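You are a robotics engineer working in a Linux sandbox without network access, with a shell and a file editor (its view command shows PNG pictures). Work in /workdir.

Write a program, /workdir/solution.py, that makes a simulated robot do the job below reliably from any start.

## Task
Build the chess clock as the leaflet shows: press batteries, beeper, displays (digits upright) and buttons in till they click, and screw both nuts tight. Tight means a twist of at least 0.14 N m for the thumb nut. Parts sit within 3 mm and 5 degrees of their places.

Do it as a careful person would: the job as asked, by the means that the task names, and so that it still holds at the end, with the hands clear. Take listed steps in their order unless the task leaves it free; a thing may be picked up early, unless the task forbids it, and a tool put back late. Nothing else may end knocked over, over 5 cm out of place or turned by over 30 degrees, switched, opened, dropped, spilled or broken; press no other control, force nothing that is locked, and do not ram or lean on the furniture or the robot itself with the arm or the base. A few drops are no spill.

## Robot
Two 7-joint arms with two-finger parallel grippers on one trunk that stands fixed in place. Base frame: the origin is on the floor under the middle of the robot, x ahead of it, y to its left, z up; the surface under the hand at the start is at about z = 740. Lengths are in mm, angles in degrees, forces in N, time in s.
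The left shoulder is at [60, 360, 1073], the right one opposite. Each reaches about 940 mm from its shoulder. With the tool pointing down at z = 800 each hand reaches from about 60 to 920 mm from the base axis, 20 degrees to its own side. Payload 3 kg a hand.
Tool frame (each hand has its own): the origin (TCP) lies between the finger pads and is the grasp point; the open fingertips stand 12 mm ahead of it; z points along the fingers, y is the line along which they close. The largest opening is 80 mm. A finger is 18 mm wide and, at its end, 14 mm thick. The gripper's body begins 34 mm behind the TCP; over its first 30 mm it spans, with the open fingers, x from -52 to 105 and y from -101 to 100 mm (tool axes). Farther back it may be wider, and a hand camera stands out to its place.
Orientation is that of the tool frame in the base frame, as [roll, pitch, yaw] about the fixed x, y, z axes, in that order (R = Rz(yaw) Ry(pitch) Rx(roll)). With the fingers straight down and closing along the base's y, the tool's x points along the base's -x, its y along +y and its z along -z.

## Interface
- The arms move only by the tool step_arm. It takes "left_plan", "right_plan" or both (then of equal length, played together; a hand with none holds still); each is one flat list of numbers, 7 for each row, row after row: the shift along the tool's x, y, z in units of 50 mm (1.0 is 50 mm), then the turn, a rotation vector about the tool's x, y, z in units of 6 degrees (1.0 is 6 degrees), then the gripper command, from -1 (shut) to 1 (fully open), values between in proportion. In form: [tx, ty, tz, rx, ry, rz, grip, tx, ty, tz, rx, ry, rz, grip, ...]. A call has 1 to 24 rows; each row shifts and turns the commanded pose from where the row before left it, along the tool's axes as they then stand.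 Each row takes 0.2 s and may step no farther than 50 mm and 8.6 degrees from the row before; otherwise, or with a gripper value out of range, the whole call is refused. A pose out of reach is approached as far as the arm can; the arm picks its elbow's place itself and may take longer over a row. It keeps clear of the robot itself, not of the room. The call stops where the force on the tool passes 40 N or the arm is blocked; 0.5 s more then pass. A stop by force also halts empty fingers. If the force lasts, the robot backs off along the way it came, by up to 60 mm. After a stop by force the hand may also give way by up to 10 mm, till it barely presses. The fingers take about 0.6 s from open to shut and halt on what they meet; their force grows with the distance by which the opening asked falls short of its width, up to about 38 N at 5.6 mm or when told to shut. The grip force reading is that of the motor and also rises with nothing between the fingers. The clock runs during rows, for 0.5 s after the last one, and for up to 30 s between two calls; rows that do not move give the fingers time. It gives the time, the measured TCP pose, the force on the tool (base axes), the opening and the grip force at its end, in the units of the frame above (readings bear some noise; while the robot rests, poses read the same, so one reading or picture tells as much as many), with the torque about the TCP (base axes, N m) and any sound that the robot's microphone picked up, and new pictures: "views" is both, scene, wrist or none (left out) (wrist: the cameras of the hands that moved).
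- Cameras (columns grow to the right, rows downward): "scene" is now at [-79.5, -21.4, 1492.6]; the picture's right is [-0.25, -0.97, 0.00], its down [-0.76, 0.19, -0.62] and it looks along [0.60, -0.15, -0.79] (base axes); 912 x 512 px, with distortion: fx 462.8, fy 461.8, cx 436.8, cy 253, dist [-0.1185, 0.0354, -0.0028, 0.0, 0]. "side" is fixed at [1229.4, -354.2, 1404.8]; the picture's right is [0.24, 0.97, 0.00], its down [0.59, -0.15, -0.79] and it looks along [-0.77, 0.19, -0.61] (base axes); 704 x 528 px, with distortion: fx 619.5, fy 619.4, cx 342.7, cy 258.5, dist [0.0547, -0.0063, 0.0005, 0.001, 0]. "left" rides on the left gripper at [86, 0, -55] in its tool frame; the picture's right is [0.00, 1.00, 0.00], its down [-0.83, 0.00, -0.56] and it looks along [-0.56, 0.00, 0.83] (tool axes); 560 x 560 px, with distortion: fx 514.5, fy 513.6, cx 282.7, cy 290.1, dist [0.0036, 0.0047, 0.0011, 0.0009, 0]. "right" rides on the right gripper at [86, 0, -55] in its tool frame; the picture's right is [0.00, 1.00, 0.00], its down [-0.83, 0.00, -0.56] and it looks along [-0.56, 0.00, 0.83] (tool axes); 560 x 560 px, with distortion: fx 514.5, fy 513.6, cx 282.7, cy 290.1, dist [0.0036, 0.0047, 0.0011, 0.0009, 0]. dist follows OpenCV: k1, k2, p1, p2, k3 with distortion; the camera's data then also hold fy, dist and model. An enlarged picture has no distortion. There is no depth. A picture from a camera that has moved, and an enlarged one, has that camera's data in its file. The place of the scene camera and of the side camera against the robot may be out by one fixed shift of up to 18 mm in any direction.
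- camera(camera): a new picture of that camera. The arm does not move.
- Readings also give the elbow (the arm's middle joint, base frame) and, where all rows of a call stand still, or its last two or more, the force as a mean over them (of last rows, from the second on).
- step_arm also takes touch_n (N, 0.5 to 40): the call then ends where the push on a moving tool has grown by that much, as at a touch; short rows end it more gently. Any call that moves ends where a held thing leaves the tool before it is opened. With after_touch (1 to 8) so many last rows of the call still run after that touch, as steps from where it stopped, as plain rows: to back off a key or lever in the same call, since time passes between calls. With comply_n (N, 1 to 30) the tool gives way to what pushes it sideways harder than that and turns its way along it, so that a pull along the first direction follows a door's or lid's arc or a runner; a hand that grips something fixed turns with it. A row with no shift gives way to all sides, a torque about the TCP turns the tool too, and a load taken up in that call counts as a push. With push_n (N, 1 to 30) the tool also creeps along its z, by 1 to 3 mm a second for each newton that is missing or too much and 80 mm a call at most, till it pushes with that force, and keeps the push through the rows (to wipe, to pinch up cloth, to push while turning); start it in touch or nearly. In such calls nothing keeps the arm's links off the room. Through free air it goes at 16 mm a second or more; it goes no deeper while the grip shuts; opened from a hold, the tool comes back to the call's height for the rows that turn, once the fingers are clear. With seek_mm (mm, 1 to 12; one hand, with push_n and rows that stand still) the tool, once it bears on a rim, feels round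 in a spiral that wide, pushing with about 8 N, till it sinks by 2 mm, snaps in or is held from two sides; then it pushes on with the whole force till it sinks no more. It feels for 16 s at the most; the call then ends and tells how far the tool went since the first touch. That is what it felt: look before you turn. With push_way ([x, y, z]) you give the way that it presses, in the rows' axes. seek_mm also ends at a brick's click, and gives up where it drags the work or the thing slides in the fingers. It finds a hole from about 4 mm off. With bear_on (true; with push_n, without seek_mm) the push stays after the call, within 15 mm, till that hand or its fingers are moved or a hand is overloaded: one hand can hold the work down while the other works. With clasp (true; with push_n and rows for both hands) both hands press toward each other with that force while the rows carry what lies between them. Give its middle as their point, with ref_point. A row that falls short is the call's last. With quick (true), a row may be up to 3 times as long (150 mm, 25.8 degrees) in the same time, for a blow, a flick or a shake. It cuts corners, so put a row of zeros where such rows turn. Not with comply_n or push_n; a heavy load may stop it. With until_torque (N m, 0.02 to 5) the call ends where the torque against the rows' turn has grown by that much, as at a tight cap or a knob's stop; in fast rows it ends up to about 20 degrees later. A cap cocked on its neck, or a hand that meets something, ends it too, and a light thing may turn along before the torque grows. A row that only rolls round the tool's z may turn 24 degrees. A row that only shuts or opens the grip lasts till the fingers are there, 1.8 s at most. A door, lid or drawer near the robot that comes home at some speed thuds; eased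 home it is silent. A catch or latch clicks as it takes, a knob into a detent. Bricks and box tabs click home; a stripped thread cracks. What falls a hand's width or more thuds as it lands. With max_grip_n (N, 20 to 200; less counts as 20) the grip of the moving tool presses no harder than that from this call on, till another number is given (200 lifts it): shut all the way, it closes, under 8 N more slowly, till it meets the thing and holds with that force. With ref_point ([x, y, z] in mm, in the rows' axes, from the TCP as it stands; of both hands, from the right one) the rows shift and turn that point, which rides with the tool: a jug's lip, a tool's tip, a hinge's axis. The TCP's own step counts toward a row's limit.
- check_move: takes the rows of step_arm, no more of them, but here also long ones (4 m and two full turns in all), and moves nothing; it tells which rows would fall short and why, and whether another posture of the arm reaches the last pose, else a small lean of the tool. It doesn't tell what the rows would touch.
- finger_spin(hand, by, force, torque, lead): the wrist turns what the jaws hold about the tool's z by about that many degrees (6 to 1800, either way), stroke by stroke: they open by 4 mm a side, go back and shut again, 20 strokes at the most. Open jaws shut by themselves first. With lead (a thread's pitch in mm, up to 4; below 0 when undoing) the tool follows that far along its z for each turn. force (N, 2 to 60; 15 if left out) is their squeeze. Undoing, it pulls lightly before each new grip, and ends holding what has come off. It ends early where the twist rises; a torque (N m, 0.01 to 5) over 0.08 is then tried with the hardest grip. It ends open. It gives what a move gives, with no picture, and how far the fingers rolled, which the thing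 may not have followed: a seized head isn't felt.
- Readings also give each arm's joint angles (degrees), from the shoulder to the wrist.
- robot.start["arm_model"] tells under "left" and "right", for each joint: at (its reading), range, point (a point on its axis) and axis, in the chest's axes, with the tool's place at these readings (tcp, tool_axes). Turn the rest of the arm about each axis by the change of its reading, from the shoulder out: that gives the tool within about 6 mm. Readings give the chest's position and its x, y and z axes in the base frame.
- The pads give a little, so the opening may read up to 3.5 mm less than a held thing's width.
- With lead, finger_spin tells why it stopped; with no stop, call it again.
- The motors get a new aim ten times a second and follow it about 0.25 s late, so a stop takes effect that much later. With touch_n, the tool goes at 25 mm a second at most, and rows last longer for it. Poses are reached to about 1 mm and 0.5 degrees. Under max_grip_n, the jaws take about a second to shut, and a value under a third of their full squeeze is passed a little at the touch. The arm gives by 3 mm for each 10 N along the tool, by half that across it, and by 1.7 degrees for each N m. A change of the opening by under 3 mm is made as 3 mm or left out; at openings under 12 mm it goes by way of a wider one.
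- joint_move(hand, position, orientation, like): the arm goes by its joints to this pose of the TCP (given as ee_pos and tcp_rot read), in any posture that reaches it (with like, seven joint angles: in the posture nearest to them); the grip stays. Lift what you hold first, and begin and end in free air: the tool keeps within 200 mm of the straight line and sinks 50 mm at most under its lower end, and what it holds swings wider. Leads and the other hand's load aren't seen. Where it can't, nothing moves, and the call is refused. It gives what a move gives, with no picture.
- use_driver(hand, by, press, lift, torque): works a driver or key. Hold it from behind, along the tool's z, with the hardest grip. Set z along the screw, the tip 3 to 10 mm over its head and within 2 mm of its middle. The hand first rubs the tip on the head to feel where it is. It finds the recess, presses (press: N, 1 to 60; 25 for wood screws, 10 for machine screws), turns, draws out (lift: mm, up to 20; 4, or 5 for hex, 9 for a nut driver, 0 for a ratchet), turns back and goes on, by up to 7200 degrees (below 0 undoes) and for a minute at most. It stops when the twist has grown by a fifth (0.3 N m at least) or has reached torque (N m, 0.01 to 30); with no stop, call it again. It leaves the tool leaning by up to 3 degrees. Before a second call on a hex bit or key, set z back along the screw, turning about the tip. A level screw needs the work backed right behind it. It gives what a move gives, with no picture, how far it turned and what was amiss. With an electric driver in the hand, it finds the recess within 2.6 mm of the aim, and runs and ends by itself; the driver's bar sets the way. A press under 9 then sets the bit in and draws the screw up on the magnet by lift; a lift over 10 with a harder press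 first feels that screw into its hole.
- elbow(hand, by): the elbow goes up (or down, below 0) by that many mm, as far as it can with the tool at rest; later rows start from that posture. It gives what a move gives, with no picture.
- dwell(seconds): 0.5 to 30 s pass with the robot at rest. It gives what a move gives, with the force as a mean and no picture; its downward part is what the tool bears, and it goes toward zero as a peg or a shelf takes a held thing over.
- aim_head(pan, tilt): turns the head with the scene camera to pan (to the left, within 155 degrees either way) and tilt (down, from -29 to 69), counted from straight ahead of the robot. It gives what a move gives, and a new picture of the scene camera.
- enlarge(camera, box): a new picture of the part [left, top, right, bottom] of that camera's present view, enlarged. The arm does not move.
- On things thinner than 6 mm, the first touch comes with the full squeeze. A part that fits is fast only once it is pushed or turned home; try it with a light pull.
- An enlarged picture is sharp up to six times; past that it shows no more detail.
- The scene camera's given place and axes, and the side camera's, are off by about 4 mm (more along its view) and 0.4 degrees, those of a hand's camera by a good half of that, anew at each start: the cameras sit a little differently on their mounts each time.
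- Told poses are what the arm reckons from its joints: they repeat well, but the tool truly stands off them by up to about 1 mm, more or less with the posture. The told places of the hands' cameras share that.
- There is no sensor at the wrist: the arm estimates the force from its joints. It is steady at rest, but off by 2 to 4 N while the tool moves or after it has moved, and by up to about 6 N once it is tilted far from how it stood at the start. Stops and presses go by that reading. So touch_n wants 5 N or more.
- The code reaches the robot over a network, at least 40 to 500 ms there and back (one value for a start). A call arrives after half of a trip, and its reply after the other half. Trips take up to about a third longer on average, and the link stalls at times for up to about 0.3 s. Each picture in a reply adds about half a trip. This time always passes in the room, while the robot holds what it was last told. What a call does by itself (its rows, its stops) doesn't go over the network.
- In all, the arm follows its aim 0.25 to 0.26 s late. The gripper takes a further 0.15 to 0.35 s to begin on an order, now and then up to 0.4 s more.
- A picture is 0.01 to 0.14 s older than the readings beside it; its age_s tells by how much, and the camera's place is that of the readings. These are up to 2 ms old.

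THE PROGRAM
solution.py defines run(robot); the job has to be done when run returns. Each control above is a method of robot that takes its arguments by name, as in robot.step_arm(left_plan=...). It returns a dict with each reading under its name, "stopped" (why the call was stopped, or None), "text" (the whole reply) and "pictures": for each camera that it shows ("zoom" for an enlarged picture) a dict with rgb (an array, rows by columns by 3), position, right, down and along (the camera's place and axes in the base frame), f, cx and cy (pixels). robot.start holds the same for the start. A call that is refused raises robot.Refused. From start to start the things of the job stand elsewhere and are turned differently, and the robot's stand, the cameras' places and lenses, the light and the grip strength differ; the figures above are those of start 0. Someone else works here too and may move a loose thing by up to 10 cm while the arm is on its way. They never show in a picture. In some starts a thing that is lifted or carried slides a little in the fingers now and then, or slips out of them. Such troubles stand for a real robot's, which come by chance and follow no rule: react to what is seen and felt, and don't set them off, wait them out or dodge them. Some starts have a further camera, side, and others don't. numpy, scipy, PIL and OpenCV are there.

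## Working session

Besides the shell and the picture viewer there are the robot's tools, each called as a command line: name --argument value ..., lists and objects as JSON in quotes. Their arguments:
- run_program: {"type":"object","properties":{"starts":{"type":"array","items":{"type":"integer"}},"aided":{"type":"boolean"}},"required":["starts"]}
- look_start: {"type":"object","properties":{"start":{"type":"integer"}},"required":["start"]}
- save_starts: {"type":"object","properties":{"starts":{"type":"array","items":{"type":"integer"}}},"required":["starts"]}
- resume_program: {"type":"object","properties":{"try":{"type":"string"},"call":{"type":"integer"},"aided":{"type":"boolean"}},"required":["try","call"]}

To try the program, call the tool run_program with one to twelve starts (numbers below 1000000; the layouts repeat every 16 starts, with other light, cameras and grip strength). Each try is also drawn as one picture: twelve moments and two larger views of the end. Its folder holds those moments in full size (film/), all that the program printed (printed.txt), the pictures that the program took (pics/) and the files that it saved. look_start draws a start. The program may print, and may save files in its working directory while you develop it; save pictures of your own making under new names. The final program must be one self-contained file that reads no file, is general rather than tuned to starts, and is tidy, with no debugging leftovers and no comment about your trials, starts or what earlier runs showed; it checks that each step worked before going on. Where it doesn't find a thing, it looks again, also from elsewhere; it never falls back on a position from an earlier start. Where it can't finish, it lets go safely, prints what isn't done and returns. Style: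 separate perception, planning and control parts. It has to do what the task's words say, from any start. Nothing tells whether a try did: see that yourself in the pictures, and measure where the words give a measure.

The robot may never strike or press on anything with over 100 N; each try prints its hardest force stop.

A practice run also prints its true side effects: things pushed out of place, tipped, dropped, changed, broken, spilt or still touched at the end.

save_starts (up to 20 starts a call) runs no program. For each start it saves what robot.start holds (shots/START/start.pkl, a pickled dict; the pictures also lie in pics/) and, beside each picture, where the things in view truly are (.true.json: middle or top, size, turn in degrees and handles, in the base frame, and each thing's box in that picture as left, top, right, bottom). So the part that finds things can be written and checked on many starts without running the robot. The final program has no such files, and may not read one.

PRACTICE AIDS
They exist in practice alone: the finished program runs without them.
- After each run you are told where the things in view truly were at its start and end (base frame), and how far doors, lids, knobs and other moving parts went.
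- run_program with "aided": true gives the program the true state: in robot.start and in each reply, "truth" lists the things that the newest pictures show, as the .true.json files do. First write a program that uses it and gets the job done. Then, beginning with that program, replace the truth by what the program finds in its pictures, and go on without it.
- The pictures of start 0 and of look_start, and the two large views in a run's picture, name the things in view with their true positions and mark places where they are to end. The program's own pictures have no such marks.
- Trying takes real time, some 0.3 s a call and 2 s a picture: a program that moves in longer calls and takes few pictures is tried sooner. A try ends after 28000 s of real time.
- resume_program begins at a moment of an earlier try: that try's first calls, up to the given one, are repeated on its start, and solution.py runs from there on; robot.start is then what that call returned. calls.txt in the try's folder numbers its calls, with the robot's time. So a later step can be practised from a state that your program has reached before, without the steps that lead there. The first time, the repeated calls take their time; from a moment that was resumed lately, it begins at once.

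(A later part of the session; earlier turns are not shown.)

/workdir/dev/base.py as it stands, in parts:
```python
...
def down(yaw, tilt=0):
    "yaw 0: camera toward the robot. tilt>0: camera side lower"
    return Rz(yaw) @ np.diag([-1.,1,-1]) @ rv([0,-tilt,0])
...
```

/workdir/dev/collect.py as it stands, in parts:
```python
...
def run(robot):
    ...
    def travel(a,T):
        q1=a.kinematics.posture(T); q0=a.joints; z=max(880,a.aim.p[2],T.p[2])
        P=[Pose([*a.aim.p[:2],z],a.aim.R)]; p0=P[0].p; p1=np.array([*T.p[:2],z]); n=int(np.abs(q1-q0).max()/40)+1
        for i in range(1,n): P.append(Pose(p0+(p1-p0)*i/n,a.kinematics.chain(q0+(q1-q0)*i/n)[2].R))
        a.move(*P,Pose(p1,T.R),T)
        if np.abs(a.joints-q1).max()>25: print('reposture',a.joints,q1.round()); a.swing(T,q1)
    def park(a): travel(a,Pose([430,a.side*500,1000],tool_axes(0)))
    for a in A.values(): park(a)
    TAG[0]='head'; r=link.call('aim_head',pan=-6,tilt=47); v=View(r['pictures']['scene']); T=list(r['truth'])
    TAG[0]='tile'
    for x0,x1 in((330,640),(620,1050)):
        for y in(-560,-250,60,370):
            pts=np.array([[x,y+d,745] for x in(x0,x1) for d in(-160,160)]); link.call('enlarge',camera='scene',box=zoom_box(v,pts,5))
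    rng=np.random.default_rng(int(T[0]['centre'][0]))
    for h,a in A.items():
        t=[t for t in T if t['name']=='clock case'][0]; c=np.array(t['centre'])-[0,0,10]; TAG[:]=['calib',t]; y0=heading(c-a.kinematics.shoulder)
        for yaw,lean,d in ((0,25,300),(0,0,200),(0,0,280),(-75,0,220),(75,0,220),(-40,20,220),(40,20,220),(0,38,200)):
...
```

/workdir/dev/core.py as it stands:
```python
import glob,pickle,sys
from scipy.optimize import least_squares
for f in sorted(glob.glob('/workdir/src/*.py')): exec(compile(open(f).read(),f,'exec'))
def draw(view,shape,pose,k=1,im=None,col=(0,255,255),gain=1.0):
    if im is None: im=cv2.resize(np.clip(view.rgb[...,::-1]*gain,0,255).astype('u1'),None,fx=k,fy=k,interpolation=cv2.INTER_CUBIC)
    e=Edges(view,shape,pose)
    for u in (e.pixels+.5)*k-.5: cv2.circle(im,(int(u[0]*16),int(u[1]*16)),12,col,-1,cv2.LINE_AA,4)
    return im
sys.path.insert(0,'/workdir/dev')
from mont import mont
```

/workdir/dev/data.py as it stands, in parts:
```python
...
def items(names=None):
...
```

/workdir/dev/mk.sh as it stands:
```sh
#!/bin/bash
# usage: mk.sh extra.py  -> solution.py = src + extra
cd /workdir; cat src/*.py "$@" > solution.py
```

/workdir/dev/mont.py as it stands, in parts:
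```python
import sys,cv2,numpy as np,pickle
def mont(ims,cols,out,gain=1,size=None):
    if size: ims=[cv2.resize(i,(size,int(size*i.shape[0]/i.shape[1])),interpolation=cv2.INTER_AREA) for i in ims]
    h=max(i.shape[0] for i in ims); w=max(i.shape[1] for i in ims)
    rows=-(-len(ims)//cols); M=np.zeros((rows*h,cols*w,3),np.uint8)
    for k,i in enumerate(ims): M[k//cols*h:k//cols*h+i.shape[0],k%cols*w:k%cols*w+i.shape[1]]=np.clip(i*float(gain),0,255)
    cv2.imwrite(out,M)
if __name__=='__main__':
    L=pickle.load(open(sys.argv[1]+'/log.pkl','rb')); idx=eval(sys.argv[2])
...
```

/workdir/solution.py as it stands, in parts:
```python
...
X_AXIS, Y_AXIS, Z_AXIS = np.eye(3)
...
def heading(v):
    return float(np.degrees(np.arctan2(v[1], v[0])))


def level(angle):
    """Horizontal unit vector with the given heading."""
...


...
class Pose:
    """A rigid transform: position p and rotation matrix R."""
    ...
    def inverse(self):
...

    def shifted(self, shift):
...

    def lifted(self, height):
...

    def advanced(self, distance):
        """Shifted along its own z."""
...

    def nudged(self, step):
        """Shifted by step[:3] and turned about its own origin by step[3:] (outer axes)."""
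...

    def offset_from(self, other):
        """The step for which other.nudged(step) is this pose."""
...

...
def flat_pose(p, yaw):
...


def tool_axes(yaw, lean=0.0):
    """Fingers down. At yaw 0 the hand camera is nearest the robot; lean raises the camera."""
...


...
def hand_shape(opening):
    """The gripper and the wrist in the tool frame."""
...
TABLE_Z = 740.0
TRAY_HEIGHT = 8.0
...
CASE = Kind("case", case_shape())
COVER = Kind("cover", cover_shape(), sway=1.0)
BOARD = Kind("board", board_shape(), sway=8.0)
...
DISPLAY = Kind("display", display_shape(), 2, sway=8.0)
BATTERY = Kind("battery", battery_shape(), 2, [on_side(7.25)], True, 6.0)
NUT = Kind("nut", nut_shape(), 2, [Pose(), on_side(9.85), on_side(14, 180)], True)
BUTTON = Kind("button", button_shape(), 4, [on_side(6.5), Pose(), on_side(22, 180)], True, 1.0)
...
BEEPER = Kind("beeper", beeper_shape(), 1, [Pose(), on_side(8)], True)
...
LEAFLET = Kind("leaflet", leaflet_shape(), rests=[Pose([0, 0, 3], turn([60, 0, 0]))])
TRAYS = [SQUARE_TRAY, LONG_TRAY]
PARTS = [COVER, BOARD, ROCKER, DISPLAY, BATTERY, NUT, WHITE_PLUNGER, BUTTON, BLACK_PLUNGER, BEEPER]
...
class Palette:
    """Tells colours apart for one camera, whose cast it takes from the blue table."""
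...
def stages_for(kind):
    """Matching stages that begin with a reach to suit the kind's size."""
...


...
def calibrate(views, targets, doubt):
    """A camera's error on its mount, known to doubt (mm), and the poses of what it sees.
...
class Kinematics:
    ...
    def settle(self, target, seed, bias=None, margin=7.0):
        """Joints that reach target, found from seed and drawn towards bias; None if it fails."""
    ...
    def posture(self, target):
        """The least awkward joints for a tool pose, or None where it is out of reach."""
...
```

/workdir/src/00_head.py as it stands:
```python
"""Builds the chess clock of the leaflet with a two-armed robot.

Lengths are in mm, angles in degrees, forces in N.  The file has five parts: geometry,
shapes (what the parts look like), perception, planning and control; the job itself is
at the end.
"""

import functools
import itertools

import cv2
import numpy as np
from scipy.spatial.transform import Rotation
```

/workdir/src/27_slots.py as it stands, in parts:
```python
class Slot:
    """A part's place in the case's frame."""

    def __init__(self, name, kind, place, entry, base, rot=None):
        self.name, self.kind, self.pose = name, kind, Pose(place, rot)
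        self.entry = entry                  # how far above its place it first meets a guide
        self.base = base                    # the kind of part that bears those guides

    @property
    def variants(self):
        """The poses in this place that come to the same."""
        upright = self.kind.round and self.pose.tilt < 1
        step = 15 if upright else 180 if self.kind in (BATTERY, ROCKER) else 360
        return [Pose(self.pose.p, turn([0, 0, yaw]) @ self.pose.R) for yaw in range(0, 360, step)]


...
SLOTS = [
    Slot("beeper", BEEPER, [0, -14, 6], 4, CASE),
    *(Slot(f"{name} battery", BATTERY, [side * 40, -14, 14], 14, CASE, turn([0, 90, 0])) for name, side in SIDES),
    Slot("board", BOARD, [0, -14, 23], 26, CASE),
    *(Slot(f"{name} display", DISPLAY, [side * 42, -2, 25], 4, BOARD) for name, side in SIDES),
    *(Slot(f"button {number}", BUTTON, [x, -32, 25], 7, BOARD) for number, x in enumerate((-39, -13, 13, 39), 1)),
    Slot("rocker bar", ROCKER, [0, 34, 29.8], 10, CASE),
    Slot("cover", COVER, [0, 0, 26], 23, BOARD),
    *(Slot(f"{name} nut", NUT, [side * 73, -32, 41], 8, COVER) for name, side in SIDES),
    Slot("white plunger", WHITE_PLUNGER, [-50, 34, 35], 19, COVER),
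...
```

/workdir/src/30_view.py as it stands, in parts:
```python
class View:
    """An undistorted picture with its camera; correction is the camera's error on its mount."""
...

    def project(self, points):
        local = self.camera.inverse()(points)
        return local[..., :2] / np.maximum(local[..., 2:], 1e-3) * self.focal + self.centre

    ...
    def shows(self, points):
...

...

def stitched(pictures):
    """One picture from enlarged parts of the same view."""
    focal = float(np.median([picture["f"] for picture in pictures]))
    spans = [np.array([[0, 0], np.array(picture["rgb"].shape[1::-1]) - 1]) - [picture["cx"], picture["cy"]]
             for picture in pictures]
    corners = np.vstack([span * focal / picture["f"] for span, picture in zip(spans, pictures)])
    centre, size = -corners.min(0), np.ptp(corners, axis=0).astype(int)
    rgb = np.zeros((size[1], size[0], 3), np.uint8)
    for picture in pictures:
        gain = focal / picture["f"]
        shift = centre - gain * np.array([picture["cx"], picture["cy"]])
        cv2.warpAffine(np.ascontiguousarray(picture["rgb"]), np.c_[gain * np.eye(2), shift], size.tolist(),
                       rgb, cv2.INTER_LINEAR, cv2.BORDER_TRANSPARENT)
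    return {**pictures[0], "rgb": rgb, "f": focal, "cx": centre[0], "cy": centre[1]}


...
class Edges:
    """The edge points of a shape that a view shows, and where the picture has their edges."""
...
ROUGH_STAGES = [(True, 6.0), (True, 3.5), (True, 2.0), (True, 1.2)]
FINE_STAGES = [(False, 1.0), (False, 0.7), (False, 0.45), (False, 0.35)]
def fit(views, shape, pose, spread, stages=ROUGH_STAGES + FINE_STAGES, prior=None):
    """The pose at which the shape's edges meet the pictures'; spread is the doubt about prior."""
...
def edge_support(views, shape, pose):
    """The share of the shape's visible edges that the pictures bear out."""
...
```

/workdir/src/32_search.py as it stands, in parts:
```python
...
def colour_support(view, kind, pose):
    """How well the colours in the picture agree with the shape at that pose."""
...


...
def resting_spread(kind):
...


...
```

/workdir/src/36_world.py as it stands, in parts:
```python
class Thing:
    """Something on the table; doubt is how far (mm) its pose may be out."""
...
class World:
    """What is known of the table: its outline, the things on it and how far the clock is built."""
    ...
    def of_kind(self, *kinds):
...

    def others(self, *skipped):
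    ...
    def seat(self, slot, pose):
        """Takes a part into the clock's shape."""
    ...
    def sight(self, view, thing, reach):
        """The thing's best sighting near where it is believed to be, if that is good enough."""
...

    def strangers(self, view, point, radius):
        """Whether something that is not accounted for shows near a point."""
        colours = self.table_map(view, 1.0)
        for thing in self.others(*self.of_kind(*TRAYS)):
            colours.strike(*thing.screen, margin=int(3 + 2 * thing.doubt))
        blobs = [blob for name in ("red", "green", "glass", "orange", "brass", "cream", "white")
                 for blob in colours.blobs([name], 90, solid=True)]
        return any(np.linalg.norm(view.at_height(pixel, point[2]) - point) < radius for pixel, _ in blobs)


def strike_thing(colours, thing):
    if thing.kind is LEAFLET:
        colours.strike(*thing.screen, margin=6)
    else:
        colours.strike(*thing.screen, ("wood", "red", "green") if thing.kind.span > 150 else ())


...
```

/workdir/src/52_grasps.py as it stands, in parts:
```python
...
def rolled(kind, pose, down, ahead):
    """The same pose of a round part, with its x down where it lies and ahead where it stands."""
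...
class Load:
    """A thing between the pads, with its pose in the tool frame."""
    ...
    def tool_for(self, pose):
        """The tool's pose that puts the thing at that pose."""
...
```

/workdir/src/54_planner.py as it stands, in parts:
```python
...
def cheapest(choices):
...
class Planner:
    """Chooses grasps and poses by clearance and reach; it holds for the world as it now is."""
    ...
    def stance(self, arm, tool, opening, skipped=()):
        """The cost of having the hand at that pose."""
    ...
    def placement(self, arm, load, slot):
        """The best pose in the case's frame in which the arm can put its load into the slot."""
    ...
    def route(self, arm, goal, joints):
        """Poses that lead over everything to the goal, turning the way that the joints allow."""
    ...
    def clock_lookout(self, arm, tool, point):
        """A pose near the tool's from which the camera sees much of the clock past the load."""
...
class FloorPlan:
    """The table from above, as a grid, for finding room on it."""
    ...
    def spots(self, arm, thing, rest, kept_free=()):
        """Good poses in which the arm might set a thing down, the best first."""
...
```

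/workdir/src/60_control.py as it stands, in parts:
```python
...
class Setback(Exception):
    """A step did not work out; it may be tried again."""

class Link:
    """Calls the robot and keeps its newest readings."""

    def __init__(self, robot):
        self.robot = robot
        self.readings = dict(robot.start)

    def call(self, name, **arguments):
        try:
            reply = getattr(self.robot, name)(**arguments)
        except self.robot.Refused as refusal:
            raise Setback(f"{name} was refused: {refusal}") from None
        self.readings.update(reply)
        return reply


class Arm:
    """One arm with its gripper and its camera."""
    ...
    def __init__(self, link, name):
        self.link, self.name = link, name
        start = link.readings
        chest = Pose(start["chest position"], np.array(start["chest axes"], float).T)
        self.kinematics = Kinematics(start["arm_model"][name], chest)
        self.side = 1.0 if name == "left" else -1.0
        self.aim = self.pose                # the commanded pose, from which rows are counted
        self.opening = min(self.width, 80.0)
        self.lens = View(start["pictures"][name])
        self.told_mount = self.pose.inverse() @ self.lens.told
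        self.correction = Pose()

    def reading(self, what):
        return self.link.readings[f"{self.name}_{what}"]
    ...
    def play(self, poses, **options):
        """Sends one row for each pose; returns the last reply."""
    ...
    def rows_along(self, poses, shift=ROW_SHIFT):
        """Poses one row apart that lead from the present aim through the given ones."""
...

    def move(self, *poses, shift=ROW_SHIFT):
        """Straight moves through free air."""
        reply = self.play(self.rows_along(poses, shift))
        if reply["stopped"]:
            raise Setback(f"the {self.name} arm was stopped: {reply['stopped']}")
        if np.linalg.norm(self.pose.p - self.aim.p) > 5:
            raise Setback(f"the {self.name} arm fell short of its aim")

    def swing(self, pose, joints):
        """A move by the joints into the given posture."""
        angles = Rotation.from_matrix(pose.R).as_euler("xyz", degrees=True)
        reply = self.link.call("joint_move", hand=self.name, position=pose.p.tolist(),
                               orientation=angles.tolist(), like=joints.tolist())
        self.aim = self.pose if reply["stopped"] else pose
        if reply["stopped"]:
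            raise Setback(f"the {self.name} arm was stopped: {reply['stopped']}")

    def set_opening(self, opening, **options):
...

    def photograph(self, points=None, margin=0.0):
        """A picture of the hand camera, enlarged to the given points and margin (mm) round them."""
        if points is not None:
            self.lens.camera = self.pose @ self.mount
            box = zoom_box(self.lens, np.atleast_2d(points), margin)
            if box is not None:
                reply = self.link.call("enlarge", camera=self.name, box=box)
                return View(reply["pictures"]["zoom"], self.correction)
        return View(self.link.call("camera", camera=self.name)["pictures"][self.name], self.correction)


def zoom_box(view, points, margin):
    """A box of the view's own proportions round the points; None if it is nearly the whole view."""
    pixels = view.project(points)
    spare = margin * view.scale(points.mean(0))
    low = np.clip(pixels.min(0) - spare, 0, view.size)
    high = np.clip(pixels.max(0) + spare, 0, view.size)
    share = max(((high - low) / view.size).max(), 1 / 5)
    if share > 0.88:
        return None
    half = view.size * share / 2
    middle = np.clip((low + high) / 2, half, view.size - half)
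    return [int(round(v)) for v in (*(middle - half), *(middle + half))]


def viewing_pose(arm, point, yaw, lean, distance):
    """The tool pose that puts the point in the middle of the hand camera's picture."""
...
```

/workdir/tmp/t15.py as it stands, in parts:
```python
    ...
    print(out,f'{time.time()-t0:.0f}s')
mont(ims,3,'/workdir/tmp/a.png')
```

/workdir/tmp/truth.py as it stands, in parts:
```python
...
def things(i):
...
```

```bash
cd /workdir && python3 - <<'E'
p='/workdir/src/27_slots.py'; s=open(p).read()
s=s.replace('[0, 0, 26], 23, BOARD)','[0, 0, 26], 23, CASE)').replace('[side * 73, -32, 41], 8, COVER)','[side * 73, -32, 41], 8, CASE)')
open(p,'w').write(s)
p='/workdir/src/60_control.py'; s=open(p).read()
s=s.replace('''        self.correction = Pose()

''','''        self.correction, self.palette = Pose(), None
        self.load = None

''')
a=s.index('    def photograph'); b=s.index('def zoom_box')
s=s[:a]+'''    def screens(self, pose):
        """What hides things from the hand camera."""
        held = [(self.load.kind.shape, pose @ self.load.pose)] if self.load else []
        return [(hand_shape(round(self.width)), pose), *held]

    def preview(self, pose):
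        """The hand camera's view, but for its picture, with the tool at that pose."""
        self.lens.camera, self.lens.screens = pose @ self.mount, self.screens(pose)
        return self.lens

    def photograph(self, points=None, margin=0.0):
        """A picture of the hand camera, enlarged to the given points and margin (mm) round them."""
        box = None if points is None else zoom_box(self.preview(self.pose), np.atleast_2d(points), margin)
        if box is None:
            picture = self.link.call("camera", camera=self.name)["pictures"][self.name]
        else:
            picture = self.link.call("enlarge", camera=self.name, box=box)["pictures"]["zoom"]
        view = View(picture, self.correction, self.palette)
        view.screens, self.palette = self.screens(self.pose), view.palette
        return view


'''+s[b:]
s=s.replace('''    def swing(self''','''    def steady(self, pose):
        """Gets the tool exactly to a pose near by, leading the aim where the joints stick."""
        self.move(pose, shift=8)
        for _ in range(4):
            miss = pose.offset_from(self.pose)
            if np.linalg.norm(miss[:2]) < 0.2:
                break
            self.play([self.aim.nudged(miss * 0.7)] * 2)

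    def swing(self''')
s=s.rstrip('\n')+'''


class Crew:
    """Both arms, moved so that they keep clear of each other and of what is on the table."""

    def __init__(self, link, world):
        self.link, self.world = link, world
        self.arms = [Arm(link, name) for name in ("left", "right")]

    def planner(self, lenient=False):
        return Planner(self.world, self.arms, lenient)

    def travel(self, arm, goal, alone=True):
        """Takes the hand up, across and down to a pose; the other arm makes way first."""
        if alone:
            self.park(self.planner().other(arm))
        joints = arm.kinematics.posture(goal)
        if joints is None:
            raise Setback(f"the {arm.name} arm cannot reach its goal")
        *way, above, goal = self.planner().route(arm, goal, joints)
        arm.move(*way, leeway=np.inf)
        high = way[-1].lifted(50)
        wanted = arm.kinematics.settle(high, joints)
        if wanted is not None and (arm.lag > 5 or np.abs(arm.joints - wanted).max() > 30):
            arm.aim = arm.pose
            arm.move(arm.pose.lifted(50))
            arm.swing(high, wanted)
        arm.move(above, goal)

    def park(self, *arms):
        for arm in arms:
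            rest = Pose([430, arm.side * 500, TABLE_Z + 260], tool_axes(0))
            if np.linalg.norm(rest.offset_from(arm.pose)) > 10:
                self.travel(arm, rest, alone=False)


'''
s=s.replace('def move(self, *poses, shift=ROW_SHIFT):','def move(self, *poses, shift=ROW_SHIFT, leeway=5.0):').replace('if np.linalg.norm(self.pose.p - self.aim.p) > 5:','if self.lag > leeway:')
s=s.replace('''    @property
    def mount(self):''','''    @property
    def lag(self):
        """How far the tool is from its aim, in mm and degrees together."""
        return float(np.linalg.norm(self.aim.offset_from(self.pose)))

    @property
    def mount(self):''')
open(p,'w').write(s)
E
cat > src/62_inspector.py <<'E'
class Inspector:
    """Takes the cameras to where they are needed and keeps the world up to date."""

    HEAD_AIM = {"pan": -6, "tilt": 47}
    WORK_AREA = np.array(list(itertools.product((330, 1000), (-740, 620), [TABLE_Z])))
    STANCES = [(0, 25, 300), (0, 0, 200), (-75, 0, 220), (75, 0, 220), (-40, 20, 220), (40, 20, 220), (0, 38, 200)]

    def __init__(self, crew):
        self.crew, self.link, self.world = crew, crew.link, crew.world
        self.head_correction = Pose()

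    def head_views(self):
        """A wide picture of the scene camera, and a close one of the table made of enlarged parts."""
        self.crew.park(*self.crew.arms)
        wide = View(self.link.call("aim_head", **self.HEAD_AIM)["pictures"]["scene"], self.head_correction)
        pixels = wide.project(self.WORK_AREA).clip(0, wide.size)
        low, high, size = pixels.min(0), pixels.max(0), np.round(wide.size * 0.28)
        starts = [np.linspace(a, b - step, int((b - a) / (step - 12)) + 1) for a, b, step in zip(low, high, size)]
        boxes = [np.r_[corner, corner + size].astype(int).tolist() for corner in map(np.round, itertools.product(*starts))]
        tiles = [self.link.call("enlarge", camera="scene", box=box)["pictures"]["zoom"] for box in boxes]
        return wide, View(stitched(tiles), self.head_correction, wide.palette)

    def survey(self):
        views = self.head_views()
        self.world.survey(*views)
        if self.world.clock not in self.world.things:
            raise Setback("the case is not to be seen")
        return views

    def begin(self):
        """Finds everything, and the errors of the cameras with it."""
        world = self.world
        wide, close = self.survey()
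        seen = world.clock.pose
        for arm in self.crew.arms:
            self.calibrate_hand(arm)
        shift = world.clock.pose.p - seen.p
        close.camera = close.camera.shifted(shift)
        targets = [(CASE.shape, world.clock.pose, [0.2, 0.2, 0.2, 0.05, 0.05, 0.05])]
        targets += [(thing.kind.shape, thing.pose.shifted(shift), [10, 10, 0.3, 0.1, 0.1, 3])
                    for thing in world.of_kind(COVER, *TRAYS)]
        self.head_correction, _ = calibrate([close], targets, 12)
        for view in (wide, close):
            view.camera = view.told @ self.head_correction
        world.survey(wide, close)

    def calibrate_hand(self, arm):
        """Finds the hand camera's error from pictures of the case from many sides."""
        clock, views = self.world.clock, []
        for yaw, lean, distance in self.STANCES:
            outward = clock.centre - arm.kinematics.shoulder
            pose = viewing_pose(arm, clock.centre, heading(outward) + yaw, lean, distance)
            poses = (pose.shifted(-back * level(heading(outward))) for back in (0, 30, 60))
            pose = next((pose for pose in poses if self.crew.planner().stance(arm, pose, 80) < 12), None)
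            if pose:
                self.crew.travel(arm, pose)
                views.append(arm.photograph())
                if len(views) == 1:
                    self.resight(views[0], clock, 40)
        if len(views) < 3:
            raise Setback(f"the {arm.name} hand cannot get a good look at the case")
        correction, (pose,) = calibrate(views, [(clock.kind.shape, clock.pose, [10, 10, 0.3, 0.1, 0.1, 10])], 3)
        if min(edge_support([view], clock.kind.shape, pose) for view in views) < 0.3:
            raise Setback("the pictures of the case do not agree")
        arm.correction, clock.pose, clock.doubt = correction, pose, 0.5

    def resight(self, view, thing, reach):
        sighting = self.world.sight(view, thing, reach)
        if sighting is None:
            raise Setback(f"the {thing.kind.name} is not where it was")
        thing.pose = sighting.pose

    def look_over(self, arm, thing):
        """Finds a thing and its neighbours anew in a picture from some way off."""
        world = self.world
        view = arm.photograph(thing.outline, 70)
        self.resight(view, thing, 12 + 0.05 * thing.kind.span)
        for other in world.others(thing, *world.of_kind(LEAFLET)):
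            if other.distance(thing.centre)[0] < 70 and view.shows(other.pose(other.kind.shape.points)).mean() > 0.25:
                sighting = world.sight(view, other, 0)
                if sighting:
                    other.pose, other.doubt = sighting.pose, 0.5
        thing.doubt = 0.5
        return view

    def look_closely(self, arm, thing, earlier):
        """Measures a thing in a close picture and an earlier one."""
        kind = thing.kind
        view = arm.photograph(thing.outline, 10)
        self.resight(view, thing, 0)
        thing.pose = self.world.measured([earlier, view], thing)

    def check_load(self, arm):
        """Measures how a thing sits in the fingers."""
        load = arm.load
        view = arm.photograph((arm.pose @ load.pose)(load.kind.shape.corners), 6)
        view.camera, view.screens = arm.mount, arm.screens(Pose())[:1]
        load.pose = rolled(load.kind, held_pose(view, load.kind, load.pose), Z_AXIS, X_AXIS)

    def find_clock(self, arm, slot, earlier=()):
        """Measures the clock, and returns the pictures and the case's frame as the slot's guides give it."""
        world, clock = self.world, self.world.clock
        view = arm.photograph(clock.outline, 15)
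        views = [*earlier, view]
        if not earlier:
            self.resight(view, clock, 0)
        clock.pose = world.measured(views, clock)
        return views, world.guided_frame(views, slot.base)


E
python3 - <<'E'
p='/workdir/src/36_world.py'; s=open(p).read()
s=s.replace('''    def strangers(self''','''    def measured(self, views, thing):
        """The thing's pose from several views: flat on its floor, unless they speak against it."""
        kind = thing.kind
        free = fit(views, kind.shape, thing.pose, [3, 3, 2, *[2 + kind.sway] * 2, 5], ROUGH_STAGES[3:] + FINE_STAGES)
        rest = min(kind.rests, key=lambda rest: abs(rest.tilt - free.tilt) + abs(rest.p[2] + TABLE_Z - free.p[2]) / 10)
        floor = TABLE_Z + TRAY_HEIGHT * (free.p[2] - rest.p[2] > TABLE_Z + TRAY_HEIGHT / 2)
        lying = 1 < rest.tilt < 179
        flat = flat_pose([*free.p[:2], floor], heading(free.R[:, 2 if lying else 0]) - 180 * (rest.tilt > 179)) @ rest
        flat = fit(views, kind.shape, flat, [3, 3, 0.05, 0.05, 0.05, 5], FINE_STAGES)
        return flat if edge_support(views, kind.shape, flat) > 0.93 * edge_support(views, kind.shape, free) else free

    def guided_frame(self, views, base):
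        """The case's frame, shifted by as much as the part of that kind sits off its place."""
        slot = next((slot for slot in self.seated if slot.kind is base), None)
        if slot is None:
            return self.clock.pose
        views = [view.screened([(done.kind.shape, self.clock.pose @ pose) for done, pose in self.seated.items()
                                if done is not slot] + [(CASE.shape, self.clock.pose)]) for view in views]
        pose = fit(views, base.shape, self.clock.pose @ self.seated[slot], [0.6, 0.6, 0.2, 0.1, 0.1, 0.4], FINE_STAGES)
        return pose @ slot.pose.inverse()

    def strangers(self''')
s=s.replace('''def strike_thing''','''def held_pose(view, kind, believed):
    """A thing's pose in the fingers, from a view in the tool frame."""
    firm = fit([view], kind.shape, believed, [0.5, 0.3, 0.3, 0.3, 0.7, 0.3], FINE_STAGES)
    loose = fit([view], kind.shape, believed, [4, 0.3, 4, 0.3, 8, 0.3], stages_for(kind))
    return firm


def strike_thing''')
open(p,'w').write(s)
p='/workdir/src/30_view.py'; s=open(p).read()
s=s.replace('''    def project(self''','''    def screened(self, screens):
        """The same view with more things in the way."""
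        view = copy.copy(self)
        view.screens = self.screens + screens
        return view

    def project(self''')
open(p,'w').write(s)
p='/workdir/src/00_head.py'; s=open(p).read()
s=s.replace('import functools','import copy\nimport functools'); open(p,'w').write(s)
E
cat > src/64_handler.py <<'E'
class Handler:
    """Picks things up, passes them from hand to hand and sets them down."""

    def __init__(self, crew, inspector):
        self.crew, self.inspector, self.world = crew, inspector, crew.world

    def lookout(self, pick, backs):
        tool = rolled(pick.thing.kind, pick.thing.pose, -Z_AXIS, X_AXIS) @ pick.grasp.pose
        pose = self.crew.planner().lookout(pick.arm, tool, backs)
        if pose is None:
            raise Setback(f"there is no room to look at the {pick.thing.kind.name}")
        return pose

    def pick_up(self, pick, slot=None):
        """Looks at the thing, chooses the grasp again by what that shows, and lifts the thing."""
        arm, thing = pick.arm, pick.thing
        arm.opening = 80
        self.crew.travel(arm, self.lookout(pick, (150, 120, 90)))
        view = self.inspector.look_over(arm, thing)
        pick = self.crew.planner().pick(thing, slot, [arm])
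        if pick is None:
            raise Hemmed(thing)
        self.crew.travel(arm, self.lookout(pick, (65, 80, 100)))
        self.inspector.look_closely(arm, thing, view)
        tool = rolled(thing.kind, thing.pose, -Z_AXIS, X_AXIS) @ pick.grasp.pose
        arm.opening = pick.opening
        self.reach_in(arm, tool, 22)
        self.grip(arm, Load(thing, pick.grasp.pose.inverse(), pick.grasp.width))
        self.world.things.remove(thing)
        arm.move(arm.aim.advanced(-30), shift=10)

    def reach_in(self, arm, tool, depth):
        """Brings the open fingers round a thing, giving way if they meet anything."""
        arm.move(tool.advanced(-depth - 6), shift=12)
        arm.steady(tool.advanced(-depth))
        reply = arm.play(arm.rows_along([arm.aim.advanced(depth)], 5), touch_n=9)
        if reply["stopped"] and np.linalg.norm(arm.pose.p - tool.p) > 1.5:
            arm.move(arm.pose.advanced(-depth - 10), shift=10)
            raise Setback(f"the {arm.name} fingers met something")

    def grip(self, arm, load):
        arm.set_opening(0)
        if not -3.6 < arm.width - load.width < 1.5:
            width = arm.width
            arm.set_opening(max(width, load.width) + 5)
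            arm.move(arm.aim.advanced(-40), shift=10)
            raise Setback(f"the fingers closed to {width:.1f} mm on the {load.kind.name}")
        arm.load = load

    def release(self, arm, spare=4.0):
        """Opens the fingers and draws them off; returns where the thing was left."""
        load, pose = arm.load, arm.pose
        arm.set_opening(load.width + spare)
        arm.load = None
        arm.move(arm.aim.advanced(-25), shift=6)
        return pose @ load.pose

    def hand_over(self, giver):
        """Passes a part to the other hand, which takes it by its upper end."""
        planner, load = self.crew.planner(), giver.load
        taker, meeting = planner.other(giver), planner.meeting(giver)
        if meeting is None:
            raise Setback("there is no room for the hands to meet")
        self.crew.travel(giver, meeting.tool)
        self.inspector.check_load(giver)
        taking = planner.taking(load)
        if taking is None:
            raise Setback(f"the {load.kind.name} has slid in the fingers")
        taker.opening = 80
        self.crew.travel(taker, (giver.pose @ taking.tool).advanced(-70), alone=False)
        tool = self.inspector.look_across(taker, giver) @ (load.pose.inverse() @ taking.tool)
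        taker.opening = taking.grasp.width + 8
        self.reach_in(taker, tool, 14)
        self.grip(taker, Load(load.thing, taking.grasp.pose.inverse(), taking.grasp.width))
        self.release(giver, 8)
        giver.move(giver.aim.advanced(-50))
        return taker

    def set_down(self, arm, poses):
        """Puts the load down at the first of these poses that the hand can get to."""
        load, planner = arm.load, self.crew.planner()
        pose = next((pose for pose in poses if planner.stance(arm, load.tool_for(pose), load.width + 6) < 20), None)
        if pose is None:
            raise Setback(f"there is no room to put the {load.kind.name} down")
        self.crew.travel(arm, load.tool_for(pose).lifted(60))
        self.inspector.check_load(arm)
        tool = load.tool_for(pose)
        arm.move(tool.lifted(8), shift=12)
        arm.play(arm.rows_along([tool.lifted(-3)], 2), touch_n=6)
        self.release(arm, 6)
        load.thing.pose, load.thing.doubt = pose, 2.0
        self.world.things.append(load.thing)

    def put_aside(self, arm, kept_free=()):
        load = arm.load
        rest = max(load.kind.rests, key=lambda rest: -load.tool_for(rest).R[2, 2])
        self.set_down(arm, FloorPlan(self.world, self.crew.arms).spots(arm, load.thing, rest, kept_free))


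E
python3 - <<'E'
p='/workdir/src/62_inspector.py'; s=open(p).read()
s=s.replace('''    def find_clock(self''','''    def look_across(self, taker, giver):
        """The pose of the giver's load as the taker's camera sees it."""
        kind, believed = giver.load.kind, giver.pose @ giver.load.pose
        view = taker.photograph(believed(kind.shape.corners), 12).screened(giver.screens(giver.pose)[:1])
        pose = fit([view], kind.shape, believed, [1, 1, 1, 0.5, 0.5, 0.5], ROUGH_STAGES[2:] + FINE_STAGES)
        if edge_support([view], kind.shape, pose) < 0.3:
            raise Setback(f"the {kind.name} does not show in the {giver.name} hand")
        return pose

    def find_clock(self''')
open(p,'w').write(s)
p='/workdir/src/60_control.py'; s=open(p).read()
s=s.replace('''class Link:''','''class Hemmed(Setback):
    """There is no room for the fingers round a thing."""

    def __init__(self, thing):
        super().__init__(f"the {thing.kind.name} is hemmed in")
        self.thing = thing


class Link:''')
open(p,'w').write(s)
E
cat > dev/debug.py <<'E'

# ---- dev layer
import pickle, base64, os, time, traceback
DBG={'n':0,'calls':0}
def note(*a): print(f"[{DBG['calls']}]",*a,flush=True)
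def overlay(views,shape,pose,tag):
    ims=[]
    for view in views:
        im=np.clip(view.rgb[...,::-1]*(170/max(np.percentile(view.rgb,97),60)),0,255).astype('u1').copy()
        for u in Edges(view,shape,pose).pixels: cv2.circle(im,(int(u[0]*16),int(u[1]*16)),14,(255,255,0),-1,cv2.LINE_AA,4)
        ims.append(im)
    DBG['n']+=1; cv2.imwrite(f"o{DBG['calls']:04d}_{tag.replace(' ','_')}.jpg",np.hstack(ims))
def dump(tag,**k):
    for key,v in k.items():
        if key=='views': k[key]=[dict(rgb=w.rgb,focal=w.focal,centre=w.centre,camera=(w.camera.p,w.camera.R),told=(w.told.p,w.told.R),cast=w.palette.cast,screens=[(shape_name(s),P.p,P.R) for s,P in w.screens]) for w in v]
        elif isinstance(v,Pose): k[key]=(v.p,v.R)
    pickle.dump(k,open(f"d{DBG['calls']:04d}_{tag.replace(' ','_')}.pkl",'wb'))
def shape_name(s):
    for k in [CASE,*PARTS,*TRAYS]:
        if k.shape is s: return k.name
    return round(2*s.boxes[0,:,1].mean().__abs__()-14) if len(s.boxes)==12 else 'clock'
def wrap_method(cls,name):
    def deco(f):
        old=getattr(cls,name); setattr(cls,name,lambda self,*a,**k:f(old,self,*a,**k))
    return deco
def r1(v): return np.round(np.asarray(v,float),1).tolist()
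@wrap_method(Link,'call')
def _(old,self,name,**k):
    r=old(self,name,**k); DBG['calls']+=1
    extra={a:b for a,b in r.items() if not a.startswith(('left_','right_','chest','head','left j','right j')) and a not in('text','pictures','truth','time_s') and b}
    if extra: note('   ',name,{a:b for a,b in k.items() if 'plan' not in a},extra)
    return r
@wrap_method(Inspector,'calibrate_hand')
def _(old,self,arm):
    old(self,arm); note('calib',arm.name,r1(arm.correction.offset_from(Pose())),self.world.clock.pose)
@wrap_method(World,'measured')
def _(old,self,views,thing):
    P=old(self,views,thing); overlay(views,thing.kind.shape,P,'m_'+thing.kind.name); dump('m',views=views,kind=thing.kind.name,pose=P,before=thing.pose)
    note(' measured',thing.kind.name,r1(P(thing.kind.middle)),'tilt%.1f'%P.tilt,'d',r1(P(thing.kind.middle)-thing.centre),'sup',[round(edge_support([v],thing.kind.shape,P),2) for v in views]); return P
_held=held_pose
def held_pose(view,kind,believed):
    P=_held(view,kind,believed); overlay([view],kind.shape,P,'h_'+kind.name); dump('h',views=[view],kind=kind.name,pose=P,before=believed)
    note(' held',kind.name,r1(P.offset_from(believed)),'sup%.2f'%edge_support([view],kind.shape,P)); return P
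@wrap_method(Inspector,'look_across')
def _(old,self,taker,giver):
    P=old(self,taker,giver); note(' across',r1(P.offset_from(giver.pose@giver.load.pose))); return P
@wrap_method(Handler,'grip')
def _(old,self,arm,load):
    old(self,arm,load); note(' grip',arm.name,load.kind.name,arm.width,'at',r1(load.pose.p))
@wrap_method(Arm,'swing')
def _(old,self,pose,joints):
    note(' swing',r1(self.joints),r1(joints)); old(self,pose,joints)
def save_state(job,tag):
    W=job.world; pk=lambda P:(P.p,P.R)
    S=dict(calls=DBG['calls'],outline=W.outline,things=[('clock' if t is W.clock else t.kind.name,pk(t.pose),t.doubt) for t in W.things],seated=[(s.name,pk(P)) for s,P in W.seated.items()],head=pk(job.inspector.head_correction),
      arms=[dict(cor=pk(a.correction),cast=a.palette.cast,opening=a.opening,aim=pk(a.aim),mount=pk(a.told_mount),lens=(a.lens.focal,a.lens.centre),kin=a.kinematics.__dict__|dict(efforts={},tool=pk(a.kinematics.tool)),load=a.load and (a.load.kind.name,pk(a.load.pose),a.load.width)) for a in job.crew.arms])
    pickle.dump(S,open(f"s{DBG['calls']:04d}_{tag.replace(' ','_')}.pkl",'wb'))
def load_state(job,S):
    W=job.world; K={k.name:k for k in [CASE,LEAFLET,*TRAYS,*PARTS]}; DBG['calls']=S['calls']; W.outline=S['outline']; job.inspector.head_correction=Pose(*S['head'])
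    for n,P in S['seated']: W.seat(next(s for s in SLOTS if s.name==n),Pose(*P))
    for n,P,d in S['things']:
        t=W.clock if n=='clock' else Thing(K[n],None); t.pose,t.doubt=Pose(*P),d; W.things.append(t)
    for a,s in zip(job.crew.arms,S['arms']):
        a.correction=Pose(*s['cor']); a.palette=Palette.__new__(Palette); a.palette.cast=s['cast']; a.opening=s['opening']; a.aim=Pose(*s['aim']); a.told_mount=Pose(*s['mount']); a.lens.focal,a.lens.centre=s['lens']
        a.kinematics.__dict__.update(s['kin']|dict(tool=Pose(*s['kin']['tool'])))
        if s['load']: a.load=Load(Thing(K[s['load'][0]],Pose()),Pose(*s['load'][1]),s['load'][2])
E
cat > dev/exp2.py <<'E'
class Job:
    def __init__(self,robot):
        self.world=World(); self.crew=Crew(Link(robot),self.world); self.inspector=Inspector(self.crew); self.handler=Handler(self.crew,self.inspector)
    def fetch(self,slot):
        for _ in range(3):
            P=self.crew.planner(True); pick=cheapest(P.pick(t,slot) for t in self.world.of_kind(slot.kind)); note(slot.name,pick.arm.name,round(pick.cost),r1(pick.thing.centre))
            self.handler.pick_up(pick,slot); arm=pick.arm; P=self.crew.planner()
            if not P.placement(arm,arm.load,slot) and P.taking(arm.load): arm=self.handler.hand_over(arm)
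            if P.placement(arm,arm.load,slot): return arm
            self.handler.put_aside(arm)
    def insert(self,arm,slot):
        W=self.world; load=arm.load; P=self.crew.planner(); place=P.placement(arm,load,slot).pose
        tool=load.tool_for(W.clock.pose@place)
        self.crew.travel(arm,P.clock_lookout(arm,tool,W.clock.pose(place.p)))
        self.inspector.check_load(arm)
        views,frame=self.inspector.find_clock(arm,slot)
        tool=load.tool_for(frame@place); arm.move(tool.lifted(90),tool.lifted(slot.entry+25))
        views,frame=self.inspector.find_clock(arm,slot,views); note(' frame',r1(frame.offset_from(W.clock.pose)))
        tool=load.tool_for(frame@place); arm.move(tool.lifted(slot.entry+10),shift=10); arm.steady(tool.lifted(slot.entry+3))
        st=lambda t:note(' ',t,r1(frame.R.T@(arm.pose.p-tool.p)),'F',r1(arm.force),'w',arm.width)
        st('steady'); save_state(self,'above '+slot.name)
        r=arm.play(arm.rows_along([arm.aim.lifted(-slot.entry-6)],2.5),touch_n=7); st('touch')
        if slot.kind is NUT:
            r=arm.link.call('finger_spin',hand=arm.name,by=1800,force=15,torque=.2,lead=1.0); note(r['text'].split('\n')[-3:]); arm.aim=arm.pose; st('spin'); arm.load=None; arm.opening=arm.width; arm.move(arm.aim.lifted(25),shift=6)
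        else:
            if slot.kind in(BEEPER,BATTERY,DISPLAY,BUTTON):
                for f in(10,20,30):
                    r=arm.play([arm.aim]*5,push_n=f,push_way=(-tool.R[2]).tolist()); st(f'push{f}')
                    if 'click' in r['text']: break
            self.handler.release(arm)
        W.seat(slot,place); arm.opening=80; arm.move(arm.aim.lifted(40))
        v=arm.photograph((frame@place)(slot.kind.shape.corners),25); overlay([v],slot.kind.shape,frame@place,'done '+slot.name); dump('done',views=[v],kind=slot.kind.name,pose=frame@place)
def run(robot):
    job=Job(robot); job.inspector.begin(); save_state(job,'begun')
    for slot in SLOTS:
        arm=job.fetch(slot); job.insert(arm,slot); save_state(job,slot.name)
    job.crew.park(*job.crew.arms)
E
dev/mk.sh dev/debug.py dev/exp2.py; python3 -c "import runpy; runpy.run_path('/workdir/solution.py')"
```

```text
(no output)
```

run_program --starts '[4]' --aided true

```text
start 4: the program crashed; ended at 24 s after 14 calls; force stops 0; side effects: none; picture: runs/013_start4/film.png
truly, at the start (base frame, mm): clock case middle [610.0, -30.0, 764.0], turned -90.0 degrees; circuit board middle [599.0, 169.0, 763.0], turned -168.0 degrees; rocker bar middle [572.0, -230.0, 760.0], turned -90.0 degrees; clock cover middle [790.0, -337.0, 754.0], turned -30.0 degrees; white plunger middle [481.0, -50.0, 758.0], turned 117.0 degrees; black plunger middle [426.0, -258.0, 758.0], turned -174.0 degrees; battery middle [499.0, 58.0, 747.0], turned -48.0 degrees; battery middle [760.0, 169.0, 747.0], turned 135.0 degrees; beeper middle [516.0, -90.0, 747.0], turned 152.0 degrees; clock display middle [433.0, 202.0, 747.0], turned 110.0 degrees; clock display middle [698.0, 4.0, 747.0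], turned 77.0 degrees; push button middle [760.0, -60.0, 746.0], turned -87.0 degrees; push button middle [541.0, -288.0, 754.0], turned -166.0 degrees; push button middle [548.0, -136.0, 746.0], turned -2.0 degrees; push button middle [690.0, -477.0, 746.0], turned -175.0 degrees; thumb nut middle [449.0, -437.0, 747.0], turned 173.0 degrees
truly, at the end (base frame, mm): clock case middle [610.0, -30.0, 764.0], turned -90.0 degrees; circuit board middle [599.0, 169.0, 763.0], turned -168.0 degrees; rocker bar middle [572.0, -230.0, 760.0], turned -90.0 degrees; clock cover middle [790.0, -337.0, 754.0], turned -30.0 degrees; white plunger middle [481.0, -50.0, 758.0], turned 117.0 degrees; black plunger middle [426.0, -258.0, 758.0], turned -174.0 degrees; battery middle [499.0, 58.0, 747.0], turned -48.0 degrees; battery middle [760.0, 169.0, 747.0], turned 135.0 degrees; beeper middle [516.0, -90.0, 747.0], turned 152.0 degrees; clock display middle [433.0, 202.0, 747.0], turned 110.0 degrees; clock display middle [698.0, 4.0, 747.0], turned 77.0 degrees; push button middle [760.0, -60.0, 746.0], turned -87.0 degrees; push button middle [541.0, -288.0, 754.0], turned -166.0 degrees; push button middle [548.0, -136.0, 746.0], turned -2.0 degrees; push button middle [690.0, -477.0, 746.0], turned -175.0 degrees; thumb nut middle [449.0, -437.0, 747.0], turned 173.0 degrees
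Traceback (most recent call last):
  File "solution.py", line 2164, in run
    job=Job(robot); job.inspector.begin(); save_state(job,'begun')
                    ~~~~~~~~~~~~~~~~~~~^^
  File "solution.py", line 1882, in begin
    self.calibrate_hand(arm)
    ~~~~~~~~~~~~~~~~~~~^^^^^
  File "solution.py", line 2088, in <lambda>
    old=getattr(cls,name); setattr(cls,name,lambda self,*a,**k:f(old,self,*a,**k))
                                                               ~^^^^^^^^^^^^^^^^^
  File "solution.py", line 2099, in _
    old(self,arm); note('calib',arm.name,r1(arm.correction.offset_from(Pose())),self.world.clock.pose)
    ~~~^^^^^^^^^^
  File "solution.py", line 1905, in calibrate_hand
    self.resight(views[0], clock, 40)
    ~~~~~~~~~~~~^^^^^^^^^^^^^^^^^^^^^
  File "solution.py", line 1916, in resight
    raise Setback(f"the {thing.kind.name} is not where it was")
<run_path>.Setback: the case is not where it was
```

```bash
cd /workdir && ls runs/013_start4 runs/013_start4/pics | tr '\n' ' '; cat runs/013_start4/pics/*zoom.json | head -c 600; python3 - <<'E'
p='/workdir/dev/debug.py'; s=open(p).read()
s=s.replace("""    r=old(self,name,**k); DBG['calls']+=1
""","""    try: r=old(self,name,**k)
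    except Setback as e: DBG['calls']+=1; logcall(name,k,str(e)); raise
    DBG['calls']+=1; logcall(name,k,r)
""")
s=s.replace("@wrap_method(Link,'call')","""def logcall(name,k,r):
    if DBG.get('replay'): return
    if isinstance(r,dict): r={**r,'pictures':{c:{**p,'rgb':cv2.imencode('.png',p['rgb'])[1] if DBG.get('full') else None} for c,p in (r.get('pictures') or {}).items()}}
    with open('log.pkl','ab') as f: pickle.dump((DBG['calls'],name,k,r),f)
@wrap_method(Link,'__init__')
def _(old,self,robot):
    old(self,robot); logcall('start',{},robot.start)
@wrap_method(Link,'call')""")
open(p,'w').write(s)
E
cat > dev/replay.py <<'E'
"""python dev/replay.py RUN [extra files]: runs src+extras offline against the logged replies (cwd tmp/rp)."""
import sys,os,glob,pickle,cv2,shutil
def records(run):
    with open(f'{run}/log.pkl','rb') as f:
        while True:
            try: yield pickle.load(f)
            except EOFError: return
class End(BaseException): pass
class Fake:
    class Refused(Exception): pass
    def __init__(s,run,first=0):
        s.run=run; s.L=list(records(run)); s.i=0; s.start=s.fill(s.L[0]); s.i=first
        if first: s.start={**s.start,**{k:v for k,v in s.L[first][3].items() if k!='pictures'}}
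    def fill(s,rec):
        n,_,_,r=rec
        if isinstance(r,str): raise s.Refused(r)
        for c,p in r['pictures'].items(): p['rgb']=cv2.imread(f'{s.run}/pics/{n:03d}_{c}.png')[...,::-1]
        return r
    def __getattr__(s,name):
        def call(**k):
            s.i+=1
            if s.i>=len(s.L) or s.L[s.i][1]!=name: raise End(f'replay ends at {s.i}: wanted {name}, had {s.L[s.i][1] if s.i<len(s.L) else None}')
            return s.fill(s.L[s.i])
        return call
def load(*extra):
    g={}
    for f in sorted(glob.glob('/workdir/src/*.py'))+['/workdir/dev/debug.py',*extra]: exec(compile(open(f).read(),f,'exec'),g)
    g['DBG']['replay']=True; shutil.rmtree('/workdir/tmp/rp',ignore_errors=True); os.makedirs('/workdir/tmp/rp'); os.chdir('/workdir/tmp/rp'); return g
if __name__=='__main__':
    run=os.path.abspath(sys.argv[1]); g=load(*[os.path.abspath(f) for f in sys.argv[2:]])
    try: g['run'](Fake(run))
    except End as e: print(e)
E
```

```text
runs/013_start4: calls.txt film film.png pics printed.txt solution.py  runs/013_start4/pics: 000_left.json 000_left.png 000_right.json 000_right.png 000_scene.json 000_scene.png 000_side.json 000_side.png 006_scene.json 006_scene.png 007_zoom.json 007_zoom.png 008_zoom.json 008_zoom.png 009_zoom.json 009_zoom.png 010_zoom.json 010_zoom.png 011_zoom.json 011_zoom.png 012_zoom.json 012_zoom.png 016_left.json 016_left.png {"position": [-71.7, -9.9, 1500.2], "right": [-0.1063, -0.9943, 0.0], "down": [-0.7271, 0.0777, -0.6821], "along": [0.6782, -0.0725, -0.7313], "f": 1353.9, "cx": 1253.5, "cy": 352.5, "age_s": 0.027}{"position": [-71.7, -9.9, 1500.2], "right": [-0.1063, -0.9943, 0.0], "down": [-0.7271, 0.0777, -0.6821], "along": [0.6782, -0.0725, -0.7313], "f": 1336.8, "cx": 1249.2, "cy": -10.3, "age_s": 0.038}{"position":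 [-71.7, -9.9, 1500.2], "right": [-0.1063, -0.9943, 0.0], "down": [-0.7271, 0.0777, -0.6821], "along": [0.6782, -0.0725, -0.7313], "f": 1486.4, "cx": 515.5, "cy": 358.8, "age_s": 0.016}{"posit
```

```bash
cd /workdir && python3 - <<'E'
exec(open('/workdir/dev/core.py').read())
import json
f=sorted(glob.glob('runs/013_start4/pics/01*_left.png'))[-1]; j=json.load(open(f[:-3]+'json')); print(f,j)
E
```

```text
runs/013_start4/pics/016_left.png {'position': [571.0, 1.3, 1060.9], 'right': [0.5756, 0.8178, -0.0013], 'down': [0.8068, -0.5675, 0.1644], 'along': [0.1338, -0.0956, -0.9864], 'f': 514.5, 'cx': 282.7, 'cy': 290.1, 'fy': 513.6, 'dist': [0.0036, 0.0047, 0.0011, 0.0009, 0], 'model': 'radial', 'age_s': 0.025}
```

```bash
cd /workdir && df -h /workdir | tail -1; python3 - <<'E'
p='/workdir/dev/replay.py'; s=open(p).read()
s=s.replace("s.i=0; s.start=","s.i=0; s.files=dict(zip([n for n,_,_,r in s.L if not isinstance(r,str) and r['pictures']],sorted({int(os.path.basename(f).split('_')[0]) for f in glob.glob(run+'/pics/*.png')}))); s.start=")
s=s.replace("{n:03d}","{s.files[n]:03d}")
open(p,'w').write(s)
E
python3 - <<'E'
exec(open('/workdir/dev/core.py').read())
import json
f=sorted(glob.glob('runs/013_start4/pics/01*_left.png'))[-1]; j=json.load(open(f[:-3]+'json')); j['rgb']=cv2.imread(f)[...,::-1]; v=View(j); print(v.palette.cast)
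P=flat_pose([610,-30,740],-90); W=World(); t=Thing(CASE,P.shifted([8,5,0])); s=W.sight(v,t,40); print(s and (s.pose,s.score))
Q=fit([v],CASE.shape,t.pose,resting_spread(CASE),stages_for(CASE)); print(Q,colour_support(v,CASE,Q),edge_support([v],CASE.shape,Q))
cv2.imwrite('tmp/a.png',draw(v,CASE.shape,Q,1.5))
E
```

```text
/dev/vda        252G  2.7G   79G   4% /
[-0.06385136  0.0411582   4.7671227 ]
(at [607.7 -32.2 740.3], turned -90.0, tilted 0.1, 0.8268869098477455)
at [607.7 -32.2 740.3], turned -90.0, tilted 0.1 0.8962825536727905 0.7571629856711616
```

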